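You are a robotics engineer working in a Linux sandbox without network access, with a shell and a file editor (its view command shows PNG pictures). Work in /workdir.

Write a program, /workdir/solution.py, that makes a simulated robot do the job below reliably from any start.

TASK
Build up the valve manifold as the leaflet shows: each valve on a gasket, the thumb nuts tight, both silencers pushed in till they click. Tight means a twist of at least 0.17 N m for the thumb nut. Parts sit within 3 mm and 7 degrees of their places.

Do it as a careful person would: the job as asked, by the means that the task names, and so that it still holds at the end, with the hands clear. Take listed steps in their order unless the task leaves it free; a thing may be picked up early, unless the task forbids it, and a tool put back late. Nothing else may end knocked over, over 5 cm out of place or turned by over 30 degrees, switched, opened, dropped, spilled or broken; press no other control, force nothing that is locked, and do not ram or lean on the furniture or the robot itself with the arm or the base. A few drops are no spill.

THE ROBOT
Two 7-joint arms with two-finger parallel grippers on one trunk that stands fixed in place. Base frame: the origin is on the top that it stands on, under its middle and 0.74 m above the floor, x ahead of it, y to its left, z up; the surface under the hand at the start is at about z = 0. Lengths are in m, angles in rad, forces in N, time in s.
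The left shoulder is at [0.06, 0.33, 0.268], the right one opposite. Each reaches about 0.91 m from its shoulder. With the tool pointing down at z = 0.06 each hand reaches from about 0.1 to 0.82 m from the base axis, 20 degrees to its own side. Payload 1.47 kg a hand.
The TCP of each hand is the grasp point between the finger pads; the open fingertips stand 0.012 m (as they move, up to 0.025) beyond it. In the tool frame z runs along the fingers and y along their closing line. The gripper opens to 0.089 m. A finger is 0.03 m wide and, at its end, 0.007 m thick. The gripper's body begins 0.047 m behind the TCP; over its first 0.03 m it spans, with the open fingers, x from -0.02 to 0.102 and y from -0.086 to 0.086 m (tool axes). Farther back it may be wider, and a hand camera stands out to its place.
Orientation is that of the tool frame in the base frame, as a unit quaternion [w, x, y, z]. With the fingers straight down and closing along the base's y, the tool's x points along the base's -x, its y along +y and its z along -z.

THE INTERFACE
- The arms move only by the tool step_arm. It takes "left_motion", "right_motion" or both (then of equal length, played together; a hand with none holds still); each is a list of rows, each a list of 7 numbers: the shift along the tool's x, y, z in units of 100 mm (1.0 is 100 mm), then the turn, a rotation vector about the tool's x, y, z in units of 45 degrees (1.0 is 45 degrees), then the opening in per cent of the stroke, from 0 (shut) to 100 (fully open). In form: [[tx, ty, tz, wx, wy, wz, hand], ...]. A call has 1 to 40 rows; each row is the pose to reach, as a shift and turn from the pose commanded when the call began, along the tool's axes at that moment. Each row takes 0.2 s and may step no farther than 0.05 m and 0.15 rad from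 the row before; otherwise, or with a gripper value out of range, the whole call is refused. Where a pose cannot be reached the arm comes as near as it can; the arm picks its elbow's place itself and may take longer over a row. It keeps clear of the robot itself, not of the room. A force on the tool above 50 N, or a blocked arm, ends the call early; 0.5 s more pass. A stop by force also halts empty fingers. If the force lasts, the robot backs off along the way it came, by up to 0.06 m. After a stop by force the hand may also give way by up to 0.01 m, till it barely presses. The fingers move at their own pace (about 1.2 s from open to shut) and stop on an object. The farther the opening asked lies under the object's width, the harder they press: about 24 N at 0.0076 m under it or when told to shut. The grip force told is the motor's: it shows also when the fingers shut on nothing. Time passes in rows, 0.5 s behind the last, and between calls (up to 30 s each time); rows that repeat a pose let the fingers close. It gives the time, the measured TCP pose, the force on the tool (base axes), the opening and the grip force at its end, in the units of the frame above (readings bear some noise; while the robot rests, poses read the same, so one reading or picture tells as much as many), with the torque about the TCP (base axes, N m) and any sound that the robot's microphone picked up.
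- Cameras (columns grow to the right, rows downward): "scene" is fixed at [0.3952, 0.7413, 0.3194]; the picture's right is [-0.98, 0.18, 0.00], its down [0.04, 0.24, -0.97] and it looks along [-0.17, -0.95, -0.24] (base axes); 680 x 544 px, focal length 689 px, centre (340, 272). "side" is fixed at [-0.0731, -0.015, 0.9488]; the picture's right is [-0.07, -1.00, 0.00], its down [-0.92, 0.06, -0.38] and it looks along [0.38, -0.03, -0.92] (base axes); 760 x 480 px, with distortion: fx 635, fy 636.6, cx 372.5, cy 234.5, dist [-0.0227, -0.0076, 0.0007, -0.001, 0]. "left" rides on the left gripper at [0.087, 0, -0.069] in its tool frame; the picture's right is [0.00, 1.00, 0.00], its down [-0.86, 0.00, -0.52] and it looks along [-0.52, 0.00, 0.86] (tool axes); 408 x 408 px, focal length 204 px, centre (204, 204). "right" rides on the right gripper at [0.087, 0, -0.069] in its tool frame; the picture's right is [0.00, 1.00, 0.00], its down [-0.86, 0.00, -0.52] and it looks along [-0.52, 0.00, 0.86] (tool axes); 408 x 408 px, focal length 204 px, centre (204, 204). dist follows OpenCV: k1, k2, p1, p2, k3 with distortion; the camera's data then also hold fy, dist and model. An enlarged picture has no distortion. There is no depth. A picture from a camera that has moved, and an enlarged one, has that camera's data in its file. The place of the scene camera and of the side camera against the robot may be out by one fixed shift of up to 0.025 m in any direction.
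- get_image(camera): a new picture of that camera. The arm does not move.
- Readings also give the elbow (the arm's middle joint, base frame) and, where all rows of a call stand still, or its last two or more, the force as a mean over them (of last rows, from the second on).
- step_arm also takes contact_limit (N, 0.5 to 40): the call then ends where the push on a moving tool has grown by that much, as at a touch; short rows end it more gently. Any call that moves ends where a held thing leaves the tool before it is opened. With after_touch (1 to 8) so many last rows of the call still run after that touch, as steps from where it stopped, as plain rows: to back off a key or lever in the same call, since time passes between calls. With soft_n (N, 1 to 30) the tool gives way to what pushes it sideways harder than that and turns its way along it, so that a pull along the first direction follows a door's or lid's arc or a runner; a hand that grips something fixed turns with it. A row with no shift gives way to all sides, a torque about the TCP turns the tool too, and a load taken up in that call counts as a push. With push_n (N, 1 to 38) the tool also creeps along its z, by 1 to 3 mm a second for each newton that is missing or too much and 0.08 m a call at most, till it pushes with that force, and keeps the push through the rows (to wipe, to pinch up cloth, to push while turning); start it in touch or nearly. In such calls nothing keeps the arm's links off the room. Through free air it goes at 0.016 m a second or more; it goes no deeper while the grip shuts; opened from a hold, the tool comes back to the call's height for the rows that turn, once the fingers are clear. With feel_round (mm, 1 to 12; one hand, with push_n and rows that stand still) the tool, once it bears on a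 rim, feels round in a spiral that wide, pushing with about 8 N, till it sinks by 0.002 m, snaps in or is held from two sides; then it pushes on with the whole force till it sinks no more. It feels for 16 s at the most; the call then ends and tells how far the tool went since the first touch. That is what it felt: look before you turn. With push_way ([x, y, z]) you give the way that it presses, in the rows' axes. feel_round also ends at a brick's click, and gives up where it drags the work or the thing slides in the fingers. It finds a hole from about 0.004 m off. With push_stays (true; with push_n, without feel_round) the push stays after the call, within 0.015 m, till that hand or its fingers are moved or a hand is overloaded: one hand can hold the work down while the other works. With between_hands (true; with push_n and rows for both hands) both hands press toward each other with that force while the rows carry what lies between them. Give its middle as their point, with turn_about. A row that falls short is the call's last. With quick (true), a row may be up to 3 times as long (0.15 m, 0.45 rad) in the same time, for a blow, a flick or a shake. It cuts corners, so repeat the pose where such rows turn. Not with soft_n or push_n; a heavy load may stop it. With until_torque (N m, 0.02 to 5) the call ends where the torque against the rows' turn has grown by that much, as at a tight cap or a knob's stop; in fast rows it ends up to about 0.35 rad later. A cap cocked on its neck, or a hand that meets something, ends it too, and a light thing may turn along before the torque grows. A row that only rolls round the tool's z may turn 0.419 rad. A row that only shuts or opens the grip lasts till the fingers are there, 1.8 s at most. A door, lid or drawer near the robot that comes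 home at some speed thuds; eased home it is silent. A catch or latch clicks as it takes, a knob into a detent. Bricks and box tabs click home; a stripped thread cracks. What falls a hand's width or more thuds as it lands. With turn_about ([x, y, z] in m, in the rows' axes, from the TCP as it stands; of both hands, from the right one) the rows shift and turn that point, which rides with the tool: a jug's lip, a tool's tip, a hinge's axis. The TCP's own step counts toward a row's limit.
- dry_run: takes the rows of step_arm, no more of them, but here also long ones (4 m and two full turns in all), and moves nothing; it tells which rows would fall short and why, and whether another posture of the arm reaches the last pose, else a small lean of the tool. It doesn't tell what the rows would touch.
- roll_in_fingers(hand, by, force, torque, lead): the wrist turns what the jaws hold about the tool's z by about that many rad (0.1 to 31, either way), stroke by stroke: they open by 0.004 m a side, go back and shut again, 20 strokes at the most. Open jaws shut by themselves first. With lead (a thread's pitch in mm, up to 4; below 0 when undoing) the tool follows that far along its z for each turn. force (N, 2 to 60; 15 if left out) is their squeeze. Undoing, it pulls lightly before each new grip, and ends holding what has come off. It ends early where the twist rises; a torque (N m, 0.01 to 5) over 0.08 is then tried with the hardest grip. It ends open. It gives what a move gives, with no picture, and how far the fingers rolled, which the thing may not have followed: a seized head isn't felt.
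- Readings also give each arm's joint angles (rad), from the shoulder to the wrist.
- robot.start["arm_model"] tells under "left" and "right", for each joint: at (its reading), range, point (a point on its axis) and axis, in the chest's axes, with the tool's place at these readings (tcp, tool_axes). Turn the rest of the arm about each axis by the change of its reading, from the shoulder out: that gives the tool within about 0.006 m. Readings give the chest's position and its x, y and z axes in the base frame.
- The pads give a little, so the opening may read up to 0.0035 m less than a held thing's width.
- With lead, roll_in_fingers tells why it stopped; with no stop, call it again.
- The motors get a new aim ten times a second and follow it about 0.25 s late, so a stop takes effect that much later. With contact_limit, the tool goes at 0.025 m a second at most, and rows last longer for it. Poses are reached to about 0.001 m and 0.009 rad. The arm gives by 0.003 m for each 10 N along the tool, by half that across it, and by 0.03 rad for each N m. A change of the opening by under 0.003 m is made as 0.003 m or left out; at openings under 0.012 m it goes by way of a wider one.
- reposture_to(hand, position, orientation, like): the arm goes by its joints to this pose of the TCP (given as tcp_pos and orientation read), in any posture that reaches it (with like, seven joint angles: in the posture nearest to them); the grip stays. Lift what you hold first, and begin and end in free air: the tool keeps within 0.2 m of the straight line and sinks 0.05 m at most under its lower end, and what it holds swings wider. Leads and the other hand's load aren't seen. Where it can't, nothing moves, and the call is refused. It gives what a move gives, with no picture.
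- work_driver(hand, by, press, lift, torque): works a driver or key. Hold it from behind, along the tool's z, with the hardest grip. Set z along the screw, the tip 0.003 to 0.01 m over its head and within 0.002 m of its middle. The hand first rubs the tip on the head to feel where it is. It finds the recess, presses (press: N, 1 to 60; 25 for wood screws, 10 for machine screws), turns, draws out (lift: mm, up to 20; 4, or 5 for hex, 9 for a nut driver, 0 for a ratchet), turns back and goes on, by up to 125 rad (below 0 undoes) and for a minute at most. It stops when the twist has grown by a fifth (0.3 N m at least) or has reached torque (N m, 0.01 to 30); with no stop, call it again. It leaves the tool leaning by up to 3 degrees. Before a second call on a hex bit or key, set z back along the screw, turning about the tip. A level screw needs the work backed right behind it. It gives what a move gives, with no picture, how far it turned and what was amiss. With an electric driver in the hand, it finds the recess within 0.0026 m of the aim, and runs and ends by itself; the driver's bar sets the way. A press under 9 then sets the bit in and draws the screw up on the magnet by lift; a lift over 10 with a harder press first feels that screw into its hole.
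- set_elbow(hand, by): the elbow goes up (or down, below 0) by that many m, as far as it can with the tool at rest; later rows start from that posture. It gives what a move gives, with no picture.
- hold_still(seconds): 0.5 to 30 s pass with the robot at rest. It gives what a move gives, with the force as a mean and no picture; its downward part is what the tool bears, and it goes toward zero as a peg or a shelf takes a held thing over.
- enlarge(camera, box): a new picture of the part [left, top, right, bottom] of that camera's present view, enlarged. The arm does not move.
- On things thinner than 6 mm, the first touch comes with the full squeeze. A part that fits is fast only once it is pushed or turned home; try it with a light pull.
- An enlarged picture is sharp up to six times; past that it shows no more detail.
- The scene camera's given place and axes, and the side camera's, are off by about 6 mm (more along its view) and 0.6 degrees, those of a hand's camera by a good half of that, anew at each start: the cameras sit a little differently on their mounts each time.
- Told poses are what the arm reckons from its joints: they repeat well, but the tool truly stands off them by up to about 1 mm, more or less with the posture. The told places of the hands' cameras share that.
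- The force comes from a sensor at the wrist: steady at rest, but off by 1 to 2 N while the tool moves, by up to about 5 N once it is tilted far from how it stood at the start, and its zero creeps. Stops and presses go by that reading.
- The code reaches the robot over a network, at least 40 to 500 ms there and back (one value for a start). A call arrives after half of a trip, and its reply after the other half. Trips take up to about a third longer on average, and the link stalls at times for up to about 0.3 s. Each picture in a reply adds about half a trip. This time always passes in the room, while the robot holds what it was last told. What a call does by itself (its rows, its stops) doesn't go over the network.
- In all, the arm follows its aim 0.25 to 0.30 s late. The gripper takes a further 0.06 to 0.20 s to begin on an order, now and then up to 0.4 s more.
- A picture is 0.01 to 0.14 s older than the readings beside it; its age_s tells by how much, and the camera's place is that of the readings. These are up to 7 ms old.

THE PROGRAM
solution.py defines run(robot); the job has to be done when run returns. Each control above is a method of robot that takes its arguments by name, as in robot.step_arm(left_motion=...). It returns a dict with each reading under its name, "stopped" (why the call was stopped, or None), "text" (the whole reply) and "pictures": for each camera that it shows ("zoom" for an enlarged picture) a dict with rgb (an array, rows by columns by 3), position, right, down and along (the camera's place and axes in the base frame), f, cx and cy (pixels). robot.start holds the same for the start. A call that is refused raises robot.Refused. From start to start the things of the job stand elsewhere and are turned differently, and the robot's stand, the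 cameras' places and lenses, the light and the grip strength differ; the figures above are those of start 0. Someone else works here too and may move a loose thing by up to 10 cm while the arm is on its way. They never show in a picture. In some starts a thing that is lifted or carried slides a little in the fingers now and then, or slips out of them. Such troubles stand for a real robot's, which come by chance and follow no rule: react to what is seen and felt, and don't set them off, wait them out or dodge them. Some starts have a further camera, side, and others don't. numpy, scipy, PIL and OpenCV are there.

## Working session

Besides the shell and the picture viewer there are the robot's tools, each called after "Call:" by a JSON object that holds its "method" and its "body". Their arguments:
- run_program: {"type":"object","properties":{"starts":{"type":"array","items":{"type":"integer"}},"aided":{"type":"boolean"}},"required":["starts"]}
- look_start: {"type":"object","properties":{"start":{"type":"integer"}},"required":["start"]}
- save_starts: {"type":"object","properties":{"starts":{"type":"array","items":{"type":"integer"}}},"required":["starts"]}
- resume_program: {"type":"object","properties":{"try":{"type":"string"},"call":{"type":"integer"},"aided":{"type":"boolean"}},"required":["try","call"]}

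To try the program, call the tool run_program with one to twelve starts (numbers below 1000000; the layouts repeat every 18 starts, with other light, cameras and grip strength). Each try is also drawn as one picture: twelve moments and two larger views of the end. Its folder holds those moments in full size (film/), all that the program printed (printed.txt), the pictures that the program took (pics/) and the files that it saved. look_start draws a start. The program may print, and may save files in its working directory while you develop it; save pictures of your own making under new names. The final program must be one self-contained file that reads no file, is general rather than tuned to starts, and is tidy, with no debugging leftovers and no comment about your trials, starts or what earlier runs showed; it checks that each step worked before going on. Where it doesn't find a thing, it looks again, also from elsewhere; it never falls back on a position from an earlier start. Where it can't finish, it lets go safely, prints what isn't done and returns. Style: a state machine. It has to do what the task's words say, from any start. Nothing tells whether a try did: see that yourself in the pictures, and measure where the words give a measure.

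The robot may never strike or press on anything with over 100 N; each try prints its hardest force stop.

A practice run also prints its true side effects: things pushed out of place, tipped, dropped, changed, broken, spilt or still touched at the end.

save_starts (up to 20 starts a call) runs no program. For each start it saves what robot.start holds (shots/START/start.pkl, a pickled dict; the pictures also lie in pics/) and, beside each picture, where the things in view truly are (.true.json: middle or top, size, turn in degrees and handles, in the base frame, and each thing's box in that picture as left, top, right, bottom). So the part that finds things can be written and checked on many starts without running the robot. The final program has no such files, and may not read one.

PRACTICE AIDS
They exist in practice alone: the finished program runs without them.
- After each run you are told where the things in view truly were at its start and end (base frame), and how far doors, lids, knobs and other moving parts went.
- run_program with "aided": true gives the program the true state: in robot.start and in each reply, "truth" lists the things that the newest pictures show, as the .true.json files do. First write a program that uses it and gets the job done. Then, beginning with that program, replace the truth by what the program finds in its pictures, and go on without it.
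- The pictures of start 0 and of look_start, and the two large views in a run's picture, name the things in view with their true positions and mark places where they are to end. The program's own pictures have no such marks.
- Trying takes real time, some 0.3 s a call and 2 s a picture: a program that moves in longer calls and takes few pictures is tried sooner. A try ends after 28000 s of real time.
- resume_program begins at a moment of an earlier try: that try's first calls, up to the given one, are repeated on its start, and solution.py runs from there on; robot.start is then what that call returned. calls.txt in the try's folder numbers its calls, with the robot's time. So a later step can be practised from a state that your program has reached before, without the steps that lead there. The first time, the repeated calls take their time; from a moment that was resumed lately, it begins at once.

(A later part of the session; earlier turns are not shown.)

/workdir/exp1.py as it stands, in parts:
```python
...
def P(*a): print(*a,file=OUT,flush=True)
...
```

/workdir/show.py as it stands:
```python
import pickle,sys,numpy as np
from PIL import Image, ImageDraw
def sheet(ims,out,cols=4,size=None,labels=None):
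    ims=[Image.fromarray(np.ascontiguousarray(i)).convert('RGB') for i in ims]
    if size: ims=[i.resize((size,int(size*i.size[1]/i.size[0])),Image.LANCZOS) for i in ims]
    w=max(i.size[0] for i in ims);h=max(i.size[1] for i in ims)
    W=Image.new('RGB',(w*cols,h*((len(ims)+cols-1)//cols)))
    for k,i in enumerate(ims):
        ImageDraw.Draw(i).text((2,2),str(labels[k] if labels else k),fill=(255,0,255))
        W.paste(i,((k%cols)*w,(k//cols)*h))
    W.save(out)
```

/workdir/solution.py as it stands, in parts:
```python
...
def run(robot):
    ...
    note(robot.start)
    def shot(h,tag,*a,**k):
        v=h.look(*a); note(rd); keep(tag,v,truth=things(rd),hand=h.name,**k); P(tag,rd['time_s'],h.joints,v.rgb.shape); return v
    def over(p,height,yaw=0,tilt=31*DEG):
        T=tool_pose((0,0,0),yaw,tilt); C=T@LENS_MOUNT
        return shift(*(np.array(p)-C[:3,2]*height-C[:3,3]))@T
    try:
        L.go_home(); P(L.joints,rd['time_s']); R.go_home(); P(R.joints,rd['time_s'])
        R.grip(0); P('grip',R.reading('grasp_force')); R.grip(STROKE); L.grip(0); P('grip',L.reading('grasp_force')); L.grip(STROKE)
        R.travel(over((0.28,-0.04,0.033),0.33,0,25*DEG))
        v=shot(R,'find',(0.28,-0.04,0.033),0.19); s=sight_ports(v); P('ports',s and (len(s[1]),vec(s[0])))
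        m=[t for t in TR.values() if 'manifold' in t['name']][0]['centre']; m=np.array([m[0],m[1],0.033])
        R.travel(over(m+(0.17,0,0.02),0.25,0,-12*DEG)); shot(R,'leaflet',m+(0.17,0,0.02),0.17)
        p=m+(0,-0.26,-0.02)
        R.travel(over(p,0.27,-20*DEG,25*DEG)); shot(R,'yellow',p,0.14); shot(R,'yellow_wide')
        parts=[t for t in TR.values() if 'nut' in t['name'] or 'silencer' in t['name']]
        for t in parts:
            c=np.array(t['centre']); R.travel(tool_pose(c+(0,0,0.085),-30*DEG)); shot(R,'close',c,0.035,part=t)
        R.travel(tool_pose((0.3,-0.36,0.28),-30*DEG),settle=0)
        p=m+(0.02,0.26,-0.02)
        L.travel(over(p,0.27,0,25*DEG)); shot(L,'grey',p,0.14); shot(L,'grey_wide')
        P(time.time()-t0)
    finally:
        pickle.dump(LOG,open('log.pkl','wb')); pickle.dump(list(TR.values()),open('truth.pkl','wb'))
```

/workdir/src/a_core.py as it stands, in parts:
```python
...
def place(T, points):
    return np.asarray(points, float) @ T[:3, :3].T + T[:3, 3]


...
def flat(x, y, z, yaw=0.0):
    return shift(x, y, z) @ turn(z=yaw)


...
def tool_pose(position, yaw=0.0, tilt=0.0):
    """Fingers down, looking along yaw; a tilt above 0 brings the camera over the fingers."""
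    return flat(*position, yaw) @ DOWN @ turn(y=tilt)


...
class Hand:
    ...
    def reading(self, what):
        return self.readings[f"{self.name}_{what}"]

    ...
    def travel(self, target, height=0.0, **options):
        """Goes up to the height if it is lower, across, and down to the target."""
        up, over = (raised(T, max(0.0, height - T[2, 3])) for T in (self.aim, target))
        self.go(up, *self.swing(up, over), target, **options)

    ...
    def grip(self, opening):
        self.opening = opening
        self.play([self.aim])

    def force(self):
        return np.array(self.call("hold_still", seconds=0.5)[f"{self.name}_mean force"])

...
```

Call:
{"method": "run_program", "body": {"starts": [19,20,21,22], "aided": true}}

```text
start 19: the program ran to its end; ended at 38 s after 29 calls; force stops 0; side effects: none; picture: runs/015_start19/film.png
truly, at the start (base frame, m): valve gasket middle [0.266, 0.178, 0.019], turned -90.0 degrees; solenoid valve middle [0.366, 0.07, 0.019], turned -90.0 degrees; valve gasket middle [0.267, 0.124, 0.019], turned -90.0 degrees; solenoid valve middle [0.365, 0.178, 0.019], turned -90.0 degrees; valve gasket middle [0.267, 0.07, 0.019], turned -90.0 degrees; solenoid valve middle [0.366, 0.124, 0.019], turned -90.0 degrees; thumb nut middle [0.264, -0.347, 0.013], turned 93.0 degrees; thumb nut middle [0.277, -0.392, 0.013], turned 51.0 degrees; thumb nut middle [0.269, -0.455, 0.013], turned 93.0 degrees; silencer middle [0.319, -0.351, 0.013], turned -148.0 degrees; silencer middle [0.338, -0.428, 0.033], turned 93.0 degrees; leaflet middle [0.538, -0.14, 0.133], turned -90.0 degrees; blue t-shirt middle [0.302, -0.669, 0.04], its own corners (two of the hem, then the upper outer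 ends) [[0.347, -0.728, 0.006], [0.299, -0.692, 0.005], [0.309, -0.57, 0.005], [0.385, -0.708, 0.005]], the middle of its top edge [0.295, -0.644, 0.061], 17% lying open; shirt basket middle [0.3, -0.665, 0.025], turned -90.0 degrees; grey valve tray middle [0.322, 0.124, 0.009], turned -90.0 degrees; valve manifold middle [0.303, -0.14, 0.038], turned -90.0 degrees
truly, at the end (base frame, m): valve gasket middle [0.266, 0.178, 0.019], turned -90.0 degrees; solenoid valve middle [0.366, 0.07, 0.019], turned -90.0 degrees; valve gasket middle [0.267, 0.124, 0.019], turned -90.0 degrees; solenoid valve middle [0.365, 0.178, 0.019], turned -90.0 degrees; valve gasket middle [0.267, 0.07, 0.019], turned -90.0 degrees; solenoid valve middle [0.366, 0.124, 0.019], turned -90.0 degrees; thumb nut middle [0.264, -0.347, 0.013], turned 93.0 degrees; thumb nut middle [0.277, -0.392, 0.013], turned 51.0 degrees; thumb nut middle [0.269, -0.455, 0.013], turned 93.0 degrees; silencer middle [0.319, -0.351, 0.013], turned -148.0 degrees; silencer middle [0.338, -0.428, 0.033], turned 93.0 degrees; grey valve tray middle [0.322, 0.124, 0.009], turned -90.0 degrees; yellow parts tray middle [0.302, -0.4, 0.011], turned -87.0 degrees; orange t-shirt middle [0.302, 0.391, 0.04], its own corners (two of the hem, then the upper outer ends) [[0.346, 0.332, 0.006], [0.298, 0.368, 0.005], [0.308, 0.49, 0.005], [0.385, 0.352, 0.005]], the middle of its top edge [0.295, 0.416, 0.061], 17% lying open; valve manifold middle [0.303, -0.14, 0.038], turned -90.0 degrees; shirt basket middle [0.3, 0.395, 0.025], turned -90.0 degrees

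start 20: the program ran to its end; ended at 42 s after 29 calls; force stops 0; side effects: none; picture: runs/015_start20/film.png
truly, at the start (base frame, m): valve gasket middle [0.268, 0.376, 0.019], turned -90.0 degrees; solenoid valve middle [0.367, 0.268, 0.019], turned -90.0 degrees; valve gasket middle [0.268, 0.322, 0.019], turned -90.0 degrees; solenoid valve middle [0.367, 0.376, 0.019], turned -90.0 degrees; valve gasket middle [0.268, 0.268, 0.019], turned -90.0 degrees; solenoid valve middle [0.367, 0.322, 0.019], turned -90.0 degrees; thumb nut middle [0.278, -0.146, 0.013], turned 162.0 degrees; thumb nut middle [0.254, -0.195, 0.013], turned 162.0 degrees; thumb nut middle [0.33, -0.257, 0.013], turned -64.0 degrees; silencer middle [0.354, -0.158, 0.013], turned -96.0 degrees; silencer middle [0.327, -0.208, 0.013], turned 15.0 degrees; leaflet middle [0.538, 0.06, 0.133], turned -90.0 degrees; grey valve tray middle [0.323, 0.322, 0.009], turned -90.0 degrees; valve manifold middle [0.303, 0.06, 0.038], turned -90.0 degrees; yellow parts tray middle [0.303, -0.202, 0.011], turned -90.0 degrees; orange t-shirt middle [0.301, 0.591, 0.04], its own corners (two of the hem, then the upper outer ends) [[0.346, 0.532, 0.006], [0.298, 0.568, 0.005], [0.308, 0.69, 0.005], [0.385, 0.552, 0.005]], the middle of its top edge [0.295, 0.616, 0.061], 17% lying open
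truly, at the end (base frame, m): valve gasket middle [0.268, 0.376, 0.019], turned -90.0 degrees; solenoid valve middle [0.367, 0.268, 0.019], turned -90.0 degrees; valve gasket middle [0.268, 0.322, 0.019], turned -90.0 degrees; solenoid valve middle [0.367, 0.376, 0.019], turned -90.0 degrees; valve gasket middle [0.268, 0.268, 0.019], turned -90.0 degrees; solenoid valve middle [0.367, 0.322, 0.019], turned -90.0 degrees; thumb nut middle [0.278, -0.146, 0.013], turned 162.0 degrees; thumb nut middle [0.254, -0.195, 0.013], turned 162.0 degrees; thumb nut middle [0.33, -0.257, 0.013], turned -64.0 degrees; silencer middle [0.354, -0.158, 0.013], turned -96.0 degrees; silencer middle [0.327, -0.208, 0.013], turned 15.0 degrees; grey valve tray middle [0.323, 0.322, 0.009], turned -90.0 degrees; blue t-shirt middle [0.302, -0.469, 0.04], its own corners (two of the hem, then the upper outer ends) [[0.347, -0.528, 0.006], [0.298, -0.492, 0.005], [0.309, -0.37, 0.005], [0.385, -0.508, 0.005]], the middle of its top edge [0.295, -0.444, 0.061], 17% lying open; shirt basket middle [0.3, -0.465, 0.025], turned -90.0 degrees; orange t-shirt middle [0.301, 0.591, 0.04], its own corners (two of the hem, then the upper outer ends) [[0.346, 0.532, 0.006], [0.298, 0.568, 0.005], [0.308, 0.69, 0.005], [0.385, 0.552, 0.005]], the middle of its top edge [0.295, 0.616, 0.061], 17% lying open; valve manifold middle [0.303, 0.06, 0.038], turned -90.0 degrees

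start 21: the program ran to its end; ended at 32 s after 29 calls; force stops 0; side effects: none; picture: runs/015_start21/film.png
truly, at the start (base frame, m): valve gasket middle [0.201, 0.313, 0.019], turned -85.0 degrees; solenoid valve middle [0.309, 0.213, 0.019], turned -85.0 degrees; valve gasket middle [0.206, 0.259, 0.019], turned -85.0 degrees; solenoid valve middle [0.3, 0.321, 0.019], turned -85.0 degrees; valve gasket middle [0.21, 0.205, 0.019], turned -85.0 degrees; solenoid valve middle [0.304, 0.267, 0.019], turned -85.0 degrees; thumb nut middle [0.247, -0.201, 0.013], turned -31.0 degrees; thumb nut middle [0.219, -0.247, 0.013], turned 89.0 degrees; thumb nut middle [0.231, -0.294, 0.013], turned 116.0 degrees; silencer middle [0.263, -0.242, 0.013], turned 105.0 degrees; silencer middle [0.3, -0.262, 0.013], turned 116.0 degrees; leaflet middle [0.488, 0.01, 0.133], turned -90.0 degrees; valve manifold middle [0.253, 0.01, 0.038], turned -90.0 degrees; yellow parts tray middle [0.254, -0.248, 0.011], turned -91.0 degrees; grey valve tray middle [0.26, 0.263, 0.009], turned -85.0 degrees; folded blue t-shirt middle [0.503, -0.483, 0.031], turned -89.0 degrees
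truly, at the end (base frame, m): valve gasket middle [0.201, 0.313, 0.019], turned -85.0 degrees; solenoid valve middle [0.309, 0.213, 0.019], turned -85.0 degrees; valve gasket middle [0.206, 0.259, 0.019], turned -85.0 degrees; solenoid valve middle [0.3, 0.321, 0.019], turned -85.0 degrees; valve gasket middle [0.21, 0.205, 0.019], turned -85.0 degrees; solenoid valve middle [0.304, 0.267, 0.019], turned -85.0 degrees; thumb nut middle [0.247, -0.201, 0.013], turned -31.0 degrees; thumb nut middle [0.219, -0.247, 0.013], turned 89.0 degrees; thumb nut middle [0.231, -0.294, 0.013], turned 116.0 degrees; silencer middle [0.263, -0.242, 0.013], turned 105.0 degrees; silencer middle [0.3, -0.262, 0.013], turned 116.0 degrees; grey valve tray middle [0.26, 0.263, 0.009], turned -85.0 degrees; blue t-shirt middle [0.252, -0.519, 0.04], its own corners (two of the hem, then the upper outer ends) [[0.297, -0.578, 0.006], [0.248, -0.542, 0.005], [0.259, -0.42, 0.005], [0.335, -0.558, 0.005]], the middle of its top edge [0.245, -0.494, 0.061], 17% lying open; yellow parts tray middle [0.254, -0.248, 0.011], turned -91.0 degrees; orange t-shirt middle [0.251, 0.541, 0.04], its own corners (two of the hem, then the upper outer ends) [[0.296, 0.482, 0.006], [0.248, 0.518, 0.005], [0.258, 0.64, 0.005], [0.335, 0.502, 0.005]], the middle of its top edge [0.245, 0.566, 0.061], 17% lying open; valve manifold middle [0.253, 0.01, 0.038], turned -90.0 degrees

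start 22: the program ran to its end; ended at 35 s after 29 calls; force stops 0; side effects: none; picture: runs/015_start22/film.png
truly, at the start (base frame, m): valve gasket middle [0.268, 0.276, 0.019], turned -90.0 degrees; solenoid valve middle [0.367, 0.168, 0.019], turned -90.0 degrees; valve gasket middle [0.268, 0.222, 0.019], turned -90.0 degrees; solenoid valve middle [0.367, 0.276, 0.019], turned -90.0 degrees; valve gasket middle [0.268, 0.168, 0.019], turned -90.0 degrees; solenoid valve middle [0.367, 0.222, 0.019], turned -90.0 degrees; thumb nut middle [0.286, -0.248, 0.013], turned -142.0 degrees; thumb nut middle [0.268, -0.302, 0.013], turned 90.0 degrees; thumb nut middle [0.268, -0.356, 0.013], turned 90.0 degrees; silencer middle [0.338, -0.272, 0.033], turned 90.0 degrees; silencer middle [0.338, -0.332, 0.033], turned 90.0 degrees; leaflet middle [0.543, -0.042, 0.133], turned -91.0 degrees; valve manifold middle [0.303, -0.04, 0.038], turned -90.0 degrees; grey valve tray middle [0.323, 0.222, 0.009], turned -90.0 degrees; yellow parts tray middle [0.303, -0.302, 0.011], turned -90.0 degrees; folded blue t-shirt middle [0.553, -0.533, 0.031], turned -89.0 degrees
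truly, at the end (base frame, m): valve gasket middle [0.268, 0.276, 0.019], turned -90.0 degrees; solenoid valve middle [0.367, 0.168, 0.019], turned -90.0 degrees; valve gasket middle [0.268, 0.222, 0.019], turned -90.0 degrees; solenoid valve middle [0.367, 0.276, 0.019], turned -90.0 degrees; valve gasket middle [0.268, 0.168, 0.019], turned -90.0 degrees; solenoid valve middle [0.367, 0.222, 0.019], turned -90.0 degrees; thumb nut middle [0.286, -0.248, 0.013], turned -142.0 degrees; thumb nut middle [0.268, -0.302, 0.013], turned 90.0 degrees; thumb nut middle [0.268, -0.356, 0.013], turned 90.0 degrees; silencer middle [0.338, -0.272, 0.033], turned 90.0 degrees; silencer middle [0.338, -0.332, 0.033], turned 90.0 degrees; grey valve tray middle [0.323, 0.222, 0.009], turned -90.0 degrees; yellow parts tray middle [0.303, -0.302, 0.011], turned -90.0 degrees; orange t-shirt middle [0.302, 0.491, 0.04], its own corners (two of the hem, then the upper outer ends) [[0.346, 0.432, 0.006], [0.298, 0.468, 0.005], [0.308, 0.59, 0.005], [0.385, 0.452, 0.005]], the middle of its top edge [0.295, 0.516, 0.061], 17% lying open; valve manifold middle [0.303, -0.04, 0.038], turned -90.0 degrees; blue t-shirt middle [0.302, -0.569, 0.04], its own corners (two of the hem, then the upper outer ends) [[0.347, -0.628, 0.006], [0.298, -0.592, 0.005], [0.309, -0.47, 0.005], [0.385, -0.608, 0.005]], the middle of its top edge [0.295, -0.544, 0.061], 17% lying open
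```

```bash
cd /workdir; for i in 19 20 21 22; do cat runs/015_start$i/o.txt; done
```

```text
[ 1.23 -0.95 -0.64  2.33 -0.51  1.64 -2.37] 2.9
[ 1.23 -0.95 -0.64  2.33 -0.51  1.64 -2.37] 9.4
grip 17.7
grip 21.5
find 20.0 [ 1.7  -0.15 -0.93  2.04  0.19  1.5  -2.39] (408, 408, 3)
ports (17, array([ 303.26, -139.38,   33.  ,    0.  ,    0.  ,   -0.03]))
leaflet 22.2 [ 1.37 -0.46 -0.78  2.53 -0.59  0.86 -2.15] (408, 408, 3)
yellow 24.8 [ 1.04 -0.73 -1.17  2.37 -0.46  1.57 -2.56] (408, 408, 3)
yellow_wide 24.8 [ 1.04 -0.73 -1.17  2.37 -0.46  1.57 -2.56] (408, 408, 3)
close 26.9 [ 0.56 -1.08 -0.81  3.05 -0.79  1.14 -2.12] (408, 408, 3)
close 28.6 [ 0.51 -1.04 -0.94  2.98 -0.88  1.14 -2.25] (408, 408, 3)
close 30.2 [ 0.39 -1.05 -1.05  2.91 -0.96  1.17 -2.44] (408, 408, 3)
close 32.0 [ 0.78 -0.82 -0.97  2.88 -0.81  0.99 -2.09] (408, 408, 3)
close 33.8 [ 0.72 -0.85 -1.08  2.74 -0.84  1.08 -2.3 ] (408, 408, 3)
grey 37.9 [ 1.92 -0.18 -1.36  2.2   0.07  1.34 -2.58] (408, 408, 3)
grey_wide 37.9 [ 1.92 -0.18 -1.36  2.2   0.07  1.34 -2.58] (408, 408, 3)
16.454466342926025
[ 1.26 -0.97 -0.65  2.32 -0.53  1.66 -2.34] 2.2
[ 1.23 -0.95 -0.65  2.32 -0.51  1.65 -2.37] 5.9
grip 18.1
grip 18.1
find 17.8 [ 1.7  -0.16 -0.93  2.04  0.18  1.5  -2.39] (408, 408, 3)
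ports None
leaflet 20.6 [ 1.77  0.18 -0.9   2.07 -0.02  0.83 -2.24] (408, 408, 3)
yellow 23.8 [ 1.4  -0.57 -1.05  2.45 -0.17  1.32 -2.22] (408, 408, 3)
yellow_wide 23.8 [ 1.4  -0.57 -1.05  2.45 -0.17  1.32 -2.22] (408, 408, 3)
close 26.9 [ 1.26 -0.49 -0.62  2.84 -0.41  0.76 -1.61] (408, 408, 3)
close 29.1 [ 1.09 -0.74 -0.59  2.99 -0.52  0.87 -1.64] (408, 408, 3)
close 31.5 [ 1.02 -0.61 -0.84  2.84 -0.62  0.83 -1.9 ] (408, 408, 3)
close 33.9 [ 1.33 -0.29 -0.84  2.67 -0.34  0.7  -1.83] (408, 408, 3)
close 36.1 [ 1.16 -0.52 -0.81  2.81 -0.53  0.78 -1.79] (408, 408, 3)
grey 40.8 [ 1.45 -0.77 -1.23  2.33 -0.5   1.6  -2.54] (408, 408, 3)
grey_wide 40.8 [ 1.45 -0.77 -1.23  2.33 -0.5   1.6  -2.54] (408, 408, 3)
16.520888566970825
[ 1.23 -0.95 -0.64  2.33 -0.51  1.64 -2.37] 2.2
[ 1.23 -0.95 -0.64  2.32 -0.51  1.64 -2.37] 4.8
grip 20.4
grip 20.7
find 15.2 [ 1.7  -0.15 -0.93  2.04  0.18  1.51 -2.39] (408, 408, 3)
ports (18, array([251.2 ,  12.61,  33.  ,   0.  ,   0.  ,  -0.32]))
leaflet 17.4 [ 1.64 -0.13 -0.7   2.32 -0.34  0.83 -1.98] (408, 408, 3)
yellow 19.9 [ 1.19 -0.84 -0.94  2.61 -0.31  1.44 -2.16] (408, 408, 3)
yellow_wide 19.9 [ 1.19 -0.84 -0.94  2.61 -0.31  1.44 -2.16] (408, 408, 3)
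close 21.9 [ 1.09 -0.8  -0.61  3.01 -0.55  0.91 -1.63] (408, 408, 3)
close 23.3 [ 0.88 -1.15 -0.58  3.15 -0.58  1.14 -1.74] (408, 408, 3)
close 24.8 [ 0.69 -1.25 -0.69  3.15 -0.69  1.25 -1.93] (408, 408, 3)
close 26.3 [ 0.97 -0.88 -0.7   3.02 -0.64  0.98 -1.75] (408, 408, 3)
close 27.8 [ 0.96 -0.77 -0.81  2.93 -0.69  0.92 -1.84] (408, 408, 3)
grey 31.5 [ 1.35 -0.76 -1.03  2.49 -0.4   1.53 -2.44] (408, 408, 3)
grey_wide 31.5 [ 1.35 -0.76 -1.03  2.49 -0.4   1.53 -2.44] (408, 408, 3)
13.837685108184814
[ 1.23 -0.95 -0.64  2.33 -0.51  1.64 -2.37] 2.5
[ 1.32 -1.   -0.67  2.32 -0.56  1.68 -2.31] 4.8
grip 22.8
grip 22.1
find 16.0 [ 1.94 -0.21 -1.14  2.04  0.12  1.5  -2.33] (408, 408, 3)
ports None
leaflet 18.4 [ 1.73 -0.2  -0.94  2.34 -0.43  0.82 -2.08] (408, 408, 3)
yellow 21.2 [ 1.24 -0.78 -1.12  2.45 -0.39  1.49 -2.29] (408, 408, 3)
yellow_wide 21.2 [ 1.24 -0.78 -1.12  2.45 -0.39  1.49 -2.29] (408, 408, 3)
close 23.6 [ 1.02 -0.82 -0.8   2.96 -0.7   0.95 -1.75] (408, 408, 3)
close 25.3 [ 0.78 -1.03 -0.81  3.04 -0.77  1.11 -1.92] (408, 408, 3)
close 27.1 [ 0.61 -1.12 -0.91  3.03 -0.87  1.19 -2.1 ] (408, 408, 3)
close 29.0 [ 1.09 -0.74 -0.93  2.79 -0.7   0.98 -1.87] (408, 408, 3)
close 30.8 [ 0.92 -0.83 -0.98  2.8  -0.78  1.05 -2.02] (408, 408, 3)
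grey 34.7 [ 1.63 -0.52 -1.23  2.31 -0.27  1.44 -2.5 ] (408, 408, 3)
grey_wide 34.7 [ 1.63 -0.52 -1.23  2.31 -0.27  1.44 -2.5 ] (408, 408, 3)
15.779951810836792
```

```bash
cd /workdir && python3 - <<'EOF'
import pickle
from show import *
ims=[];lab=[]
for s in (19,20,21,22):
    L=pickle.load(open(f'runs/015_start{s}/log.pkl','rb'))
    for e in L:
        if e['tag'] in('find','leaflet','yellow','grey'): ims.append(e['view']['rgb']); lab.append(f"{s} {e['tag']}")
sheet(ims,'v/ds1.png',4,None,lab)
EOF
```

```text
(no output)
```

View /workdir/v/ds1.png

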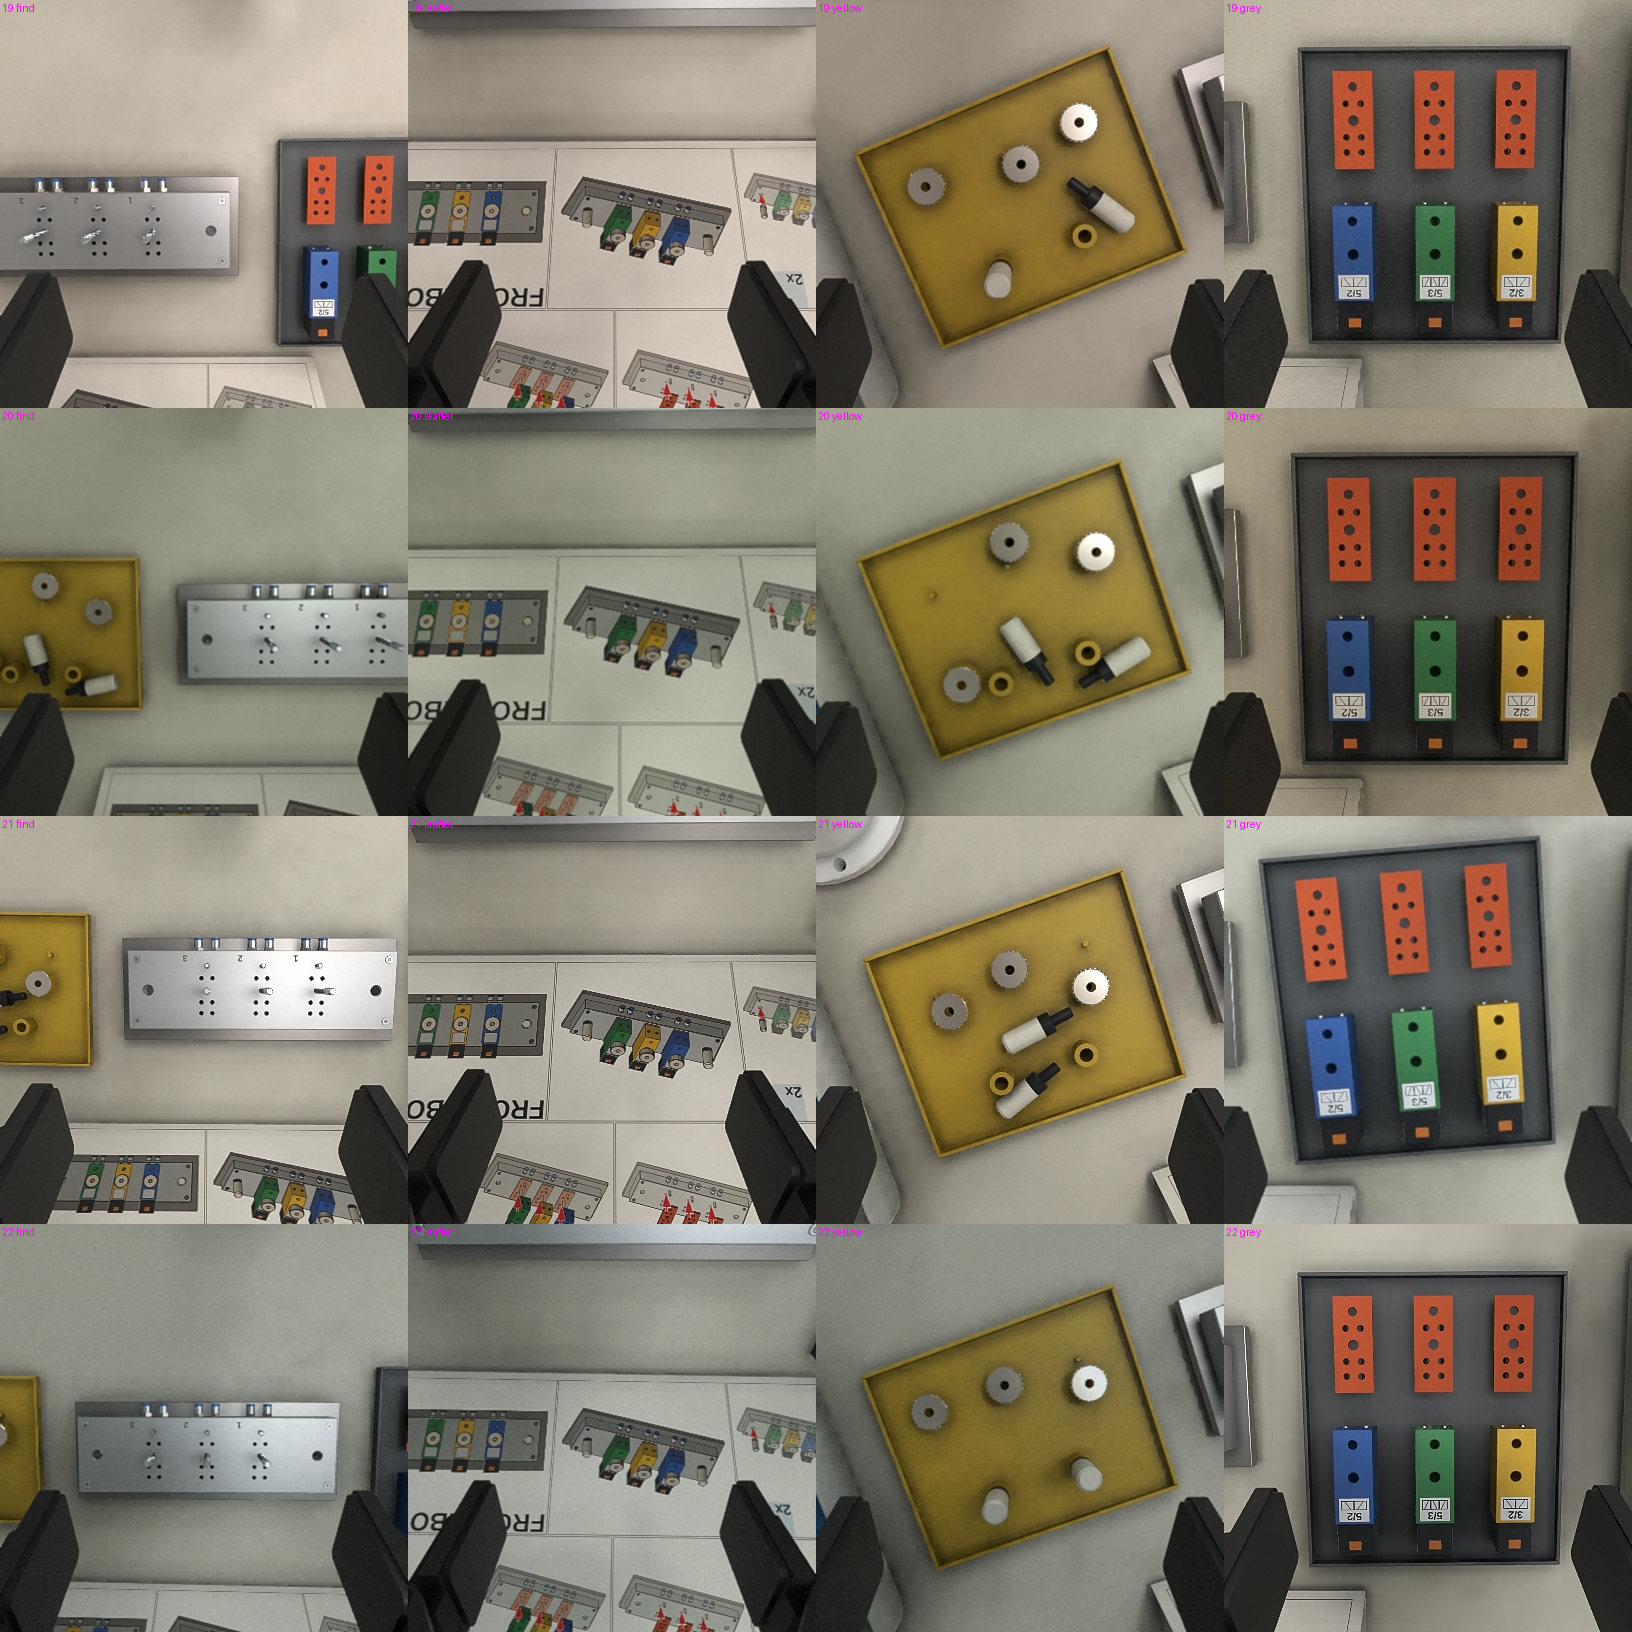

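```bash
cd /workdir && python3 - <<'EOF'
s=open('solution.py').read()
s=s.replace('''        R.grip(0); P('grip',R.reading('grasp_force')); R.grip(STROKE); L.grip(0); P('grip',L.reading('grasp_force')); L.grip(STROKE)
''','''        R.grip(0); P('grip',R.reading('grasp_force')); R.force(); P('grip',R.reading('grasp_force')); R.grip(STROKE); L.grip(0); L.force(); P('grip',L.reading('grasp_force')); L.grip(STROKE)
''')
s=s.replace('''        R.travel(over(m+(0.17,0,0.02),0.25,0,-12*DEG))''','''        shot(R,'find_wide'); M=flat(*m)
        for yaw,tilt,off in[(0,25,(0.01,0,0.11)),(85,0,(0,0,0.1)),(170,0,(-0.01,0,0.1)),(60,-25,(0,0,0.1)),(0,-30,(0,0,0.09)),(0,0,(0,0.05,0.09)),(0,0,(0,-0.05,0.09))]:
            R.travel(tool_pose(place(M,off),-yaw*DEG,tilt*DEG)); shot(R,'cal',m,0.062)
        R.travel(over(m+(0.17,0,0.02),0.25,0,-12*DEG))''')
s=s.replace('''        P(time.time()-t0)''','''        parts=[t for t in TR.values() if 'gasket' in t['name']][:1]+[t for t in TR.values() if 'solenoid' in t['name']]
        for t in parts:
            c=np.array(t['centre']); L.travel(tool_pose(c+(0,0,0.085),0)); shot(L,'close',c,0.05,part=t)
        P(time.time()-t0)''')
open('solution.py','w').write(s)
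EOF
```

```text
(no output)
```

Call:
{"method": "run_program", "body": {"starts": [23,24,25,26,27,28,29], "aided": true}}

```text
start 23: the program ran to its end; ended at 71 s after 54 calls; force stops 0; side effects: none; picture: runs/016_start23/film.png
truly, at the start (base frame, m): valve gasket middle [0.258, 0.322, 0.019], turned -91.0 degrees; solenoid valve middle [0.355, 0.212, 0.019], turned -91.0 degrees; valve gasket middle [0.257, 0.268, 0.019], turned -91.0 degrees; solenoid valve middle [0.357, 0.32, 0.019], turned -91.0 degrees; valve gasket middle [0.256, 0.214, 0.019], turned -91.0 degrees; solenoid valve middle [0.356, 0.266, 0.019], turned -91.0 degrees; thumb nut middle [0.255, -0.2, 0.013], turned 93.0 degrees; thumb nut middle [0.258, -0.254, 0.013], turned 93.0 degrees; thumb nut middle [0.335, -0.301, 0.013], turned -5.0 degrees; silencer middle [0.294, -0.284, 0.013], turned 120.0 degrees; silencer middle [0.316, -0.195, 0.013], turned 51.0 degrees; leaflet middle [0.545, 0.027, 0.133], turned -92.0 degrees; yellow parts tray middle [0.293, -0.252, 0.011], turned -87.0 degrees; valve manifold middle [0.303, 0.01, 0.038], turned -90.0 degrees; grey valve tray middle [0.312, 0.267, 0.009], turned -91.0 degrees; folded blue t-shirt middle [0.553, -0.483, 0.031], turned -89.0 degrees
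truly, at the end (base frame, m): valve gasket middle [0.258, 0.322, 0.019], turned -91.0 degrees; solenoid valve middle [0.355, 0.212, 0.019], turned -91.0 degrees; valve gasket middle [0.257, 0.268, 0.019], turned -91.0 degrees; solenoid valve middle [0.357, 0.32, 0.019], turned -91.0 degrees; valve gasket middle [0.256, 0.214, 0.019], turned -91.0 degrees; solenoid valve middle [0.356, 0.266, 0.019], turned -91.0 degrees; thumb nut middle [0.255, -0.2, 0.013], turned 93.0 degrees; thumb nut middle [0.258, -0.254, 0.013], turned 93.0 degrees; thumb nut middle [0.335, -0.301, 0.013], turned -5.0 degrees; silencer middle [0.294, -0.284, 0.013], turned 120.0 degrees; silencer middle [0.316, -0.195, 0.013], turned 51.0 degrees; grey valve tray middle [0.312, 0.267, 0.009], turned -91.0 degrees; valve manifold middle [0.303, 0.01, 0.038], turned -90.0 degrees; orange t-shirt middle [0.301, 0.541, 0.04], its own corners (two of the hem, then the upper outer ends) [[0.346, 0.482, 0.006], [0.298, 0.518, 0.005], [0.308, 0.64, 0.005], [0.385, 0.502, 0.005]], the middle of its top edge [0.295, 0.566, 0.061], 17% lying open; blue t-shirt middle [0.302, -0.519, 0.04], its own corners (two of the hem, then the upper outer ends) [[0.347, -0.578, 0.006], [0.298, -0.542, 0.005], [0.309, -0.42, 0.005], [0.385, -0.558, 0.005]], the middle of its top edge [0.295, -0.494, 0.061], 17% lying open; yellow parts tray middle [0.293, -0.252, 0.011], turned -87.0 degrees

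start 24: the program ran to its end; ended at 60 s after 54 calls; force stops 0; side effects: none; picture: runs/016_start24/film.png
truly, at the start (base frame, m): valve gasket middle [0.262, 0.338, 0.019], turned -94.0 degrees; solenoid valve middle [0.354, 0.224, 0.019], turned -94.0 degrees; valve gasket middle [0.259, 0.284, 0.019], turned -94.0 degrees; solenoid valve middle [0.361, 0.332, 0.019], turned -94.0 degrees; valve gasket middle [0.255, 0.23, 0.019], turned -94.0 degrees; solenoid valve middle [0.358, 0.278, 0.019], turned -94.0 degrees; thumb nut middle [0.268, -0.198, 0.013], turned 90.0 degrees; thumb nut middle [0.268, -0.252, 0.013], turned 90.0 degrees; thumb nut middle [0.268, -0.306, 0.013], turned 90.0 degrees; silencer middle [0.319, -0.204, 0.013], turned 12.0 degrees; silencer middle [0.334, -0.244, 0.013], turned 170.0 degrees; leaflet middle [0.538, 0.01, 0.133], turned -90.0 degrees; valve manifold middle [0.303, 0.01, 0.038], turned -90.0 degrees; grey valve tray middle [0.314, 0.281, 0.009], turned -94.0 degrees; yellow parts tray middle [0.303, -0.252, 0.011], turned -90.0 degrees
truly, at the end (base frame, m): valve gasket middle [0.262, 0.338, 0.019], turned -94.0 degrees; solenoid valve middle [0.354, 0.224, 0.019], turned -94.0 degrees; valve gasket middle [0.259, 0.284, 0.019], turned -94.0 degrees; solenoid valve middle [0.361, 0.332, 0.019], turned -94.0 degrees; valve gasket middle [0.255, 0.23, 0.019], turned -94.0 degrees; solenoid valve middle [0.358, 0.278, 0.019], turned -94.0 degrees; thumb nut middle [0.268, -0.198, 0.013], turned 90.0 degrees; thumb nut middle [0.268, -0.252, 0.013], turned 90.0 degrees; thumb nut middle [0.268, -0.306, 0.013], turned 90.0 degrees; silencer middle [0.319, -0.204, 0.013], turned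 12.0 degrees; silencer middle [0.334, -0.244, 0.013], turned 170.0 degrees; grey valve tray middle [0.314, 0.281, 0.009], turned -94.0 degrees; orange t-shirt middle [0.302, 0.541, 0.04], its own corners (two of the hem, then the upper outer ends) [[0.346, 0.482, 0.006], [0.298, 0.518, 0.005], [0.309, 0.64, 0.005], [0.385, 0.502, 0.005]], the middle of its top edge [0.295, 0.566, 0.061], 17% lying open; valve manifold middle [0.303, 0.01, 0.038], turned -90.0 degrees; shirt basket middle [0.3, 0.545, 0.025], turned -90.0 degrees; blue t-shirt middle [0.302, -0.519, 0.04], its own corners (two of the hem, then the upper outer ends) [[0.346, -0.578, 0.006], [0.298, -0.542, 0.005], [0.309, -0.42, 0.005], [0.385, -0.558, 0.005]], the middle of its top edge [0.295, -0.494, 0.061], 17% lying open

start 25: the program ran to its end; ended at 61 s after 54 calls; force stops 0; side effects: none; picture: runs/016_start25/film.png
truly, at the start (base frame, m): valve gasket middle [0.268, 0.276, 0.019], turned -90.0 degrees; solenoid valve middle [0.367, 0.168, 0.019], turned -90.0 degrees; valve gasket middle [0.268, 0.222, 0.019], turned -90.0 degrees; solenoid valve middle [0.367, 0.276, 0.019], turned -90.0 degrees; valve gasket middle [0.268, 0.168, 0.019], turned -90.0 degrees; solenoid valve middle [0.367, 0.222, 0.019], turned -90.0 degrees; thumb nut middle [0.256, -0.259, 0.013], turned 54.0 degrees; thumb nut middle [0.268, -0.302, 0.013], turned 90.0 degrees; thumb nut middle [0.268, -0.356, 0.013], turned 90.0 degrees; silencer middle [0.306, -0.259, 0.013], turned 114.0 degrees; silencer middle [0.328, -0.301, 0.013], turned 159.0 degrees; leaflet middle [0.538, -0.04, 0.133], turned -90.0 degrees; yellow parts tray middle [0.303, -0.302, 0.011], turned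 -90.0 degrees; valve manifold middle [0.303, -0.04, 0.038], turned -90.0 degrees; grey valve tray middle [0.323, 0.222, 0.009], turned -90.0 degrees; folded blue t-shirt middle [0.553, -0.533, 0.031], turned -89.0 degrees
truly, at the end (base frame, m): valve gasket middle [0.268, 0.276, 0.019], turned -90.0 degrees; solenoid valve middle [0.367, 0.168, 0.019], turned -90.0 degrees; valve gasket middle [0.268, 0.222, 0.019], turned -90.0 degrees; solenoid valve middle [0.367, 0.276, 0.019], turned -90.0 degrees; valve gasket middle [0.268, 0.168, 0.019], turned -90.0 degrees; solenoid valve middle [0.367, 0.222, 0.019], turned -90.0 degrees; thumb nut middle [0.256, -0.259, 0.013], turned 54.0 degrees; thumb nut middle [0.268, -0.302, 0.013], turned 90.0 degrees; thumb nut middle [0.268, -0.356, 0.013], turned 90.0 degrees; silencer middle [0.306, -0.259, 0.013], turned 114.0 degrees; silencer middle [0.328, -0.301, 0.013], turned 159.0 degrees; grey valve tray middle [0.323, 0.222, 0.009], turned -90.0 degrees; yellow parts tray middle [0.303, -0.302, 0.011], turned -90.0 degrees; orange t-shirt middle [0.302, 0.491, 0.04], its own corners (two of the hem, then the upper outer ends) [[0.346, 0.432, 0.006], [0.298, 0.468, 0.005], [0.308, 0.59, 0.005], [0.385, 0.452, 0.005]], the middle of its top edge [0.295, 0.516, 0.061], 17% lying open; valve manifold middle [0.303, -0.04, 0.038], turned -90.0 degrees; shirt basket middle [0.3, 0.495, 0.025], turned -90.0 degrees

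start 26: the program crashed; ended at 56 s after 47 calls; force stops 0; side effects: none; picture: runs/016_start26/film.png
truly, at the start (base frame, m): valve gasket middle [0.204, 0.271, 0.019], turned -88.0 degrees; solenoid valve middle [0.306, 0.166, 0.019], turned -88.0 degrees; valve gasket middle [0.206, 0.217, 0.019], turned -88.0 degrees; solenoid valve middle [0.303, 0.274, 0.019], turned -88.0 degrees; valve gasket middle [0.208, 0.163, 0.019], turned -88.0 degrees; solenoid valve middle [0.305, 0.22, 0.019], turned -88.0 degrees; thumb nut middle [0.218, -0.259, 0.013], turned 95.0 degrees; thumb nut middle [0.223, -0.313, 0.013], turned 95.0 degrees; thumb nut middle [0.287, -0.313, 0.013], turned -76.0 degrees; silencer middle [0.29, -0.276, 0.033], turned 95.0 degrees; silencer middle [0.272, -0.366, 0.013], turned -122.0 degrees; leaflet middle [0.489, -0.059, 0.133], turned -90.0 degrees; valve manifold middle [0.253, -0.04, 0.038], turned -90.0 degrees; folded blue t-shirt middle [0.503, -0.533, 0.031], turned -89.0 degrees; folded blue t-shirt middle [0.511, -0.528, 0.01], turned -91.0 degrees; grey valve tray middle [0.261, 0.219, 0.009], turned -88.0 degrees
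truly, at the end (base frame, m): valve gasket middle [0.204, 0.271, 0.019], turned -88.0 degrees; solenoid valve middle [0.306, 0.166, 0.019], turned -88.0 degrees; valve gasket middle [0.206, 0.217, 0.019], turned -88.0 degrees; solenoid valve middle [0.303, 0.274, 0.019], turned -88.0 degrees; valve gasket middle [0.208, 0.163, 0.019], turned -88.0 degrees; solenoid valve middle [0.305, 0.22, 0.019], turned -88.0 degrees; thumb nut middle [0.218, -0.259, 0.013], turned 95.0 degrees; thumb nut middle [0.223, -0.313, 0.013], turned 95.0 degrees; thumb nut middle [0.287, -0.313, 0.013], turned -76.0 degrees; silencer middle [0.29, -0.276, 0.033], turned 95.0 degrees; silencer middle [0.272, -0.366, 0.013], turned -122.0 degrees; grey valve tray middle [0.261, 0.219, 0.009], turned -88.0 degrees; orange t-shirt middle [0.252, 0.491, 0.04], its own corners (two of the hem, then the upper outer ends) [[0.296, 0.432, 0.006], [0.248, 0.468, 0.005], [0.259, 0.59, 0.005], [0.335, 0.452, 0.005]], the middle of its top edge [0.245, 0.516, 0.061], 17% lying open; shirt basket middle [0.25, 0.495, 0.025], turned -90.0 degrees; yellow parts tray middle [0.258, -0.31, 0.011], turned -85.0 degrees; valve manifold middle [0.253, -0.04, 0.038], turned -90.0 degrees
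Traceback (most recent call last):
  File "solution.py", line 36, in run
    c=np.array(t['centre']); L.travel(tool_pose(c+(0,0,0.085),0)); shot(L,'close',c,0.05,part=t)
                             ~~~~~~~~^^^^^^^^^^^^^^^^^^^^^^^^^^^^
  File "/tmp/_sol_2187.py", line 260, in travel
    self.go(up, *self.swing(up, over), target, **options)
    ~~~~~~~^^^^^^^^^^^^^^^^^^^^^^^^^^^^^^^^^^^^^^^^^^^^^^
  File "/tmp/_sol_2187.py", line 241, in go
    raise Trouble(f"the {self.name} hand fell short of its pose")
dev.Trouble: the left hand fell short of its pose

start 27: the program ran to its end; ended at 68 s after 54 calls; force stops 0; side effects: none; picture: runs/016_start27/film.png
truly, at the start (base frame, m): valve gasket middle [0.268, 0.276, 0.019], turned -90.0 degrees; solenoid valve middle [0.367, 0.168, 0.019], turned -90.0 degrees; valve gasket middle [0.268, 0.222, 0.019], turned -90.0 degrees; solenoid valve middle [0.367, 0.276, 0.019], turned -90.0 degrees; valve gasket middle [0.268, 0.168, 0.019], turned -90.0 degrees; solenoid valve middle [0.367, 0.222, 0.019], turned -90.0 degrees; thumb nut middle [0.292, -0.258, 0.013], turned -151.0 degrees; thumb nut middle [0.268, -0.302, 0.013], turned 90.0 degrees; thumb nut middle [0.268, -0.356, 0.013], turned 90.0 degrees; silencer middle [0.338, -0.272, 0.033], turned 90.0 degrees; silencer middle [0.336, -0.313, 0.013], turned 25.0 degrees; leaflet middle [0.544, -0.083, 0.133], turned -89.0 degrees; yellow parts tray middle [0.303, -0.302, 0.011], turned -90.0 degrees; grey valve tray middle [0.323, 0.222, 0.009], turned -90.0 degrees; valve manifold middle [0.303, -0.04, 0.038], turned -90.0 degrees; folded blue t-shirt middle [0.553, -0.533, 0.031], turned -89.0 degrees
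truly, at the end (base frame, m): valve gasket middle [0.268, 0.276, 0.019], turned -90.0 degrees; solenoid valve middle [0.367, 0.168, 0.019], turned -90.0 degrees; valve gasket middle [0.268, 0.222, 0.019], turned -90.0 degrees; solenoid valve middle [0.367, 0.276, 0.019], turned -90.0 degrees; valve gasket middle [0.268, 0.168, 0.019], turned -90.0 degrees; solenoid valve middle [0.367, 0.222, 0.019], turned -90.0 degrees; thumb nut middle [0.292, -0.258, 0.013], turned -151.0 degrees; thumb nut middle [0.268, -0.302, 0.013], turned 90.0 degrees; thumb nut middle [0.268, -0.356, 0.013], turned 90.0 degrees; silencer middle [0.338, -0.272, 0.033], turned 90.0 degrees; silencer middle [0.336, -0.313, 0.013], turned 25.0 degrees; grey valve tray middle [0.323, 0.222, 0.009], turned -90.0 degrees; yellow parts tray middle [0.303, -0.302, 0.011], turned -90.0 degrees; orange t-shirt middle [0.302, 0.491, 0.04], its own corners (two of the hem, then the upper outer ends) [[0.346, 0.432, 0.006], [0.298, 0.468, 0.005], [0.308, 0.59, 0.005], [0.385, 0.452, 0.005]], the middle of its top edge [0.295, 0.516, 0.061], 17% lying open; valve manifold middle [0.303, -0.04, 0.038], turned -90.0 degrees; shirt basket middle [0.3, 0.495, 0.025], turned -90.0 degrees

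start 28: the program ran to its end; ended at 86 s after 54 calls; force stops 0; side effects: none; picture: runs/016_start28/film.png
truly, at the start (base frame, m): valve gasket middle [0.268, 0.376, 0.019], turned -90.0 degrees; solenoid valve middle [0.367, 0.268, 0.019], turned -90.0 degrees; valve gasket middle [0.268, 0.322, 0.019], turned -90.0 degrees; solenoid valve middle [0.367, 0.376, 0.019], turned -90.0 degrees; valve gasket middle [0.268, 0.268, 0.019], turned -90.0 degrees; solenoid valve middle [0.367, 0.322, 0.019], turned -90.0 degrees; thumb nut middle [0.282, -0.157, 0.013], turned -172.0 degrees; thumb nut middle [0.268, -0.202, 0.013], turned 90.0 degrees; thumb nut middle [0.268, -0.256, 0.013], turned 90.0 degrees; silencer middle [0.343, -0.146, 0.013], turned -56.0 degrees; silencer middle [0.349, -0.253, 0.013], turned 41.0 degrees; leaflet middle [0.538, 0.06, 0.133], turned -90.0 degrees; grey valve tray middle [0.323, 0.322, 0.009], turned -90.0 degrees; valve manifold middle [0.303, 0.06, 0.038], turned -90.0 degrees; yellow parts tray middle [0.303, -0.202, 0.011], turned -90.0 degrees; orange t-shirt middle [0.302, 0.591, 0.04], its own corners (two of the hem, then the upper outer ends) [[0.346, 0.532, 0.006], [0.298, 0.568, 0.005], [0.309, 0.69, 0.005], [0.385, 0.552, 0.005]], the middle of its top edge [0.295, 0.616, 0.061], 17% lying open
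truly, at the end (base frame, m): valve gasket middle [0.268, 0.376, 0.019], turned -90.0 degrees; solenoid valve middle [0.367, 0.268, 0.019], turned -90.0 degrees; valve gasket middle [0.268, 0.322, 0.019], turned -90.0 degrees; solenoid valve middle [0.367, 0.376, 0.019], turned -90.0 degrees; valve gasket middle [0.268, 0.268, 0.019], turned -90.0 degrees; solenoid valve middle [0.367, 0.322, 0.019], turned -90.0 degrees; thumb nut middle [0.282, -0.157, 0.013], turned -172.0 degrees; thumb nut middle [0.268, -0.202, 0.013], turned 90.0 degrees; thumb nut middle [0.268, -0.256, 0.013], turned 90.0 degrees; silencer middle [0.343, -0.146, 0.013], turned -56.0 degrees; silencer middle [0.349, -0.253, 0.013], turned 41.0 degrees; grey valve tray middle [0.323, 0.322, 0.009], turned -90.0 degrees; blue t-shirt middle [0.302, -0.469, 0.04], its own corners (two of the hem, then the upper outer ends) [[0.346, -0.528, 0.006], [0.298, -0.492, 0.005], [0.309, -0.37, 0.005], [0.385, -0.508, 0.005]], the middle of its top edge [0.295, -0.444, 0.061], 17% lying open; orange t-shirt middle [0.302, 0.591, 0.04], its own corners (two of the hem, then the upper outer ends) [[0.346, 0.532, 0.006], [0.298, 0.568, 0.005], [0.309, 0.69, 0.005], [0.385, 0.552, 0.005]], the middle of its top edge [0.295, 0.616, 0.061], 17% lying open; valve manifold middle [0.303, 0.06, 0.038], turned -90.0 degrees; shirt basket middle [0.3, -0.465, 0.025], turned -90.0 degrees

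start 29: the program ran to its end; ended at 88 s after 54 calls; force stops 0; side effects: none; picture: runs/016_start29/film.png
truly, at the start (base frame, m): valve gasket middle [0.268, 0.176, 0.019], turned -90.0 degrees; solenoid valve middle [0.367, 0.068, 0.019], turned -90.0 degrees; valve gasket middle [0.268, 0.122, 0.019], turned -90.0 degrees; solenoid valve middle [0.367, 0.176, 0.019], turned -90.0 degrees; valve gasket middle [0.268, 0.068, 0.019], turned -90.0 degrees; solenoid valve middle [0.36, 0.111, 0.019], turned 88.0 degrees; thumb nut middle [0.268, -0.348, 0.013], turned 90.0 degrees; thumb nut middle [0.268, -0.402, 0.013], turned 90.0 degrees; thumb nut middle [0.268, -0.456, 0.013], turned 90.0 degrees; silencer middle [0.302, -0.355, 0.013], turned -167.0 degrees; silencer middle [0.344, -0.411, 0.013], turned -50.0 degrees; leaflet middle [0.538, -0.14, 0.133], turned -90.0 degrees; blue t-shirt middle [0.302, -0.669, 0.04], its own corners (two of the hem, then the upper outer ends) [[0.346, -0.728, 0.006], [0.298, -0.692, 0.005], [0.309, -0.57, 0.005], [0.385, -0.708, 0.005]], the middle of its top edge [0.295, -0.644, 0.061], 17% lying open; shirt basket middle [0.3, -0.665, 0.025], turned -90.0 degrees; valve manifold middle [0.303, -0.14, 0.038], turned -90.0 degrees; grey valve tray middle [0.323, 0.122, 0.009], turned -90.0 degrees
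truly, at the end (base frame, m): valve gasket middle [0.268, 0.176, 0.019], turned -90.0 degrees; solenoid valve middle [0.367, 0.068, 0.019], turned -90.0 degrees; valve gasket middle [0.268, 0.122, 0.019], turned -90.0 degrees; solenoid valve middle [0.367, 0.176, 0.019], turned -90.0 degrees; valve gasket middle [0.268, 0.068, 0.019], turned -90.0 degrees; solenoid valve middle [0.36, 0.111, 0.019], turned 88.0 degrees; thumb nut middle [0.268, -0.348, 0.013], turned 90.0 degrees; thumb nut middle [0.268, -0.402, 0.013], turned 90.0 degrees; thumb nut middle [0.268, -0.456, 0.013], turned 90.0 degrees; silencer middle [0.302, -0.355, 0.013], turned -167.0 degrees; silencer middle [0.344, -0.411, 0.013], turned -50.0 degrees; grey valve tray middle [0.323, 0.122, 0.009], turned -90.0 degrees; valve manifold middle [0.303, -0.14, 0.038], turned -90.0 degrees; yellow parts tray middle [0.303, -0.402, 0.011], turned -90.0 degrees; orange t-shirt middle [0.302, 0.391, 0.04], its own corners (two of the hem, then the upper outer ends) [[0.346, 0.332, 0.006], [0.298, 0.368, 0.005], [0.309, 0.49, 0.005], [0.385, 0.352, 0.005]], the middle of its top edge [0.295, 0.416, 0.061], 17% lying open; leaflet middle [0.538, -0.14, 0.133], turned -90.0 degrees
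```

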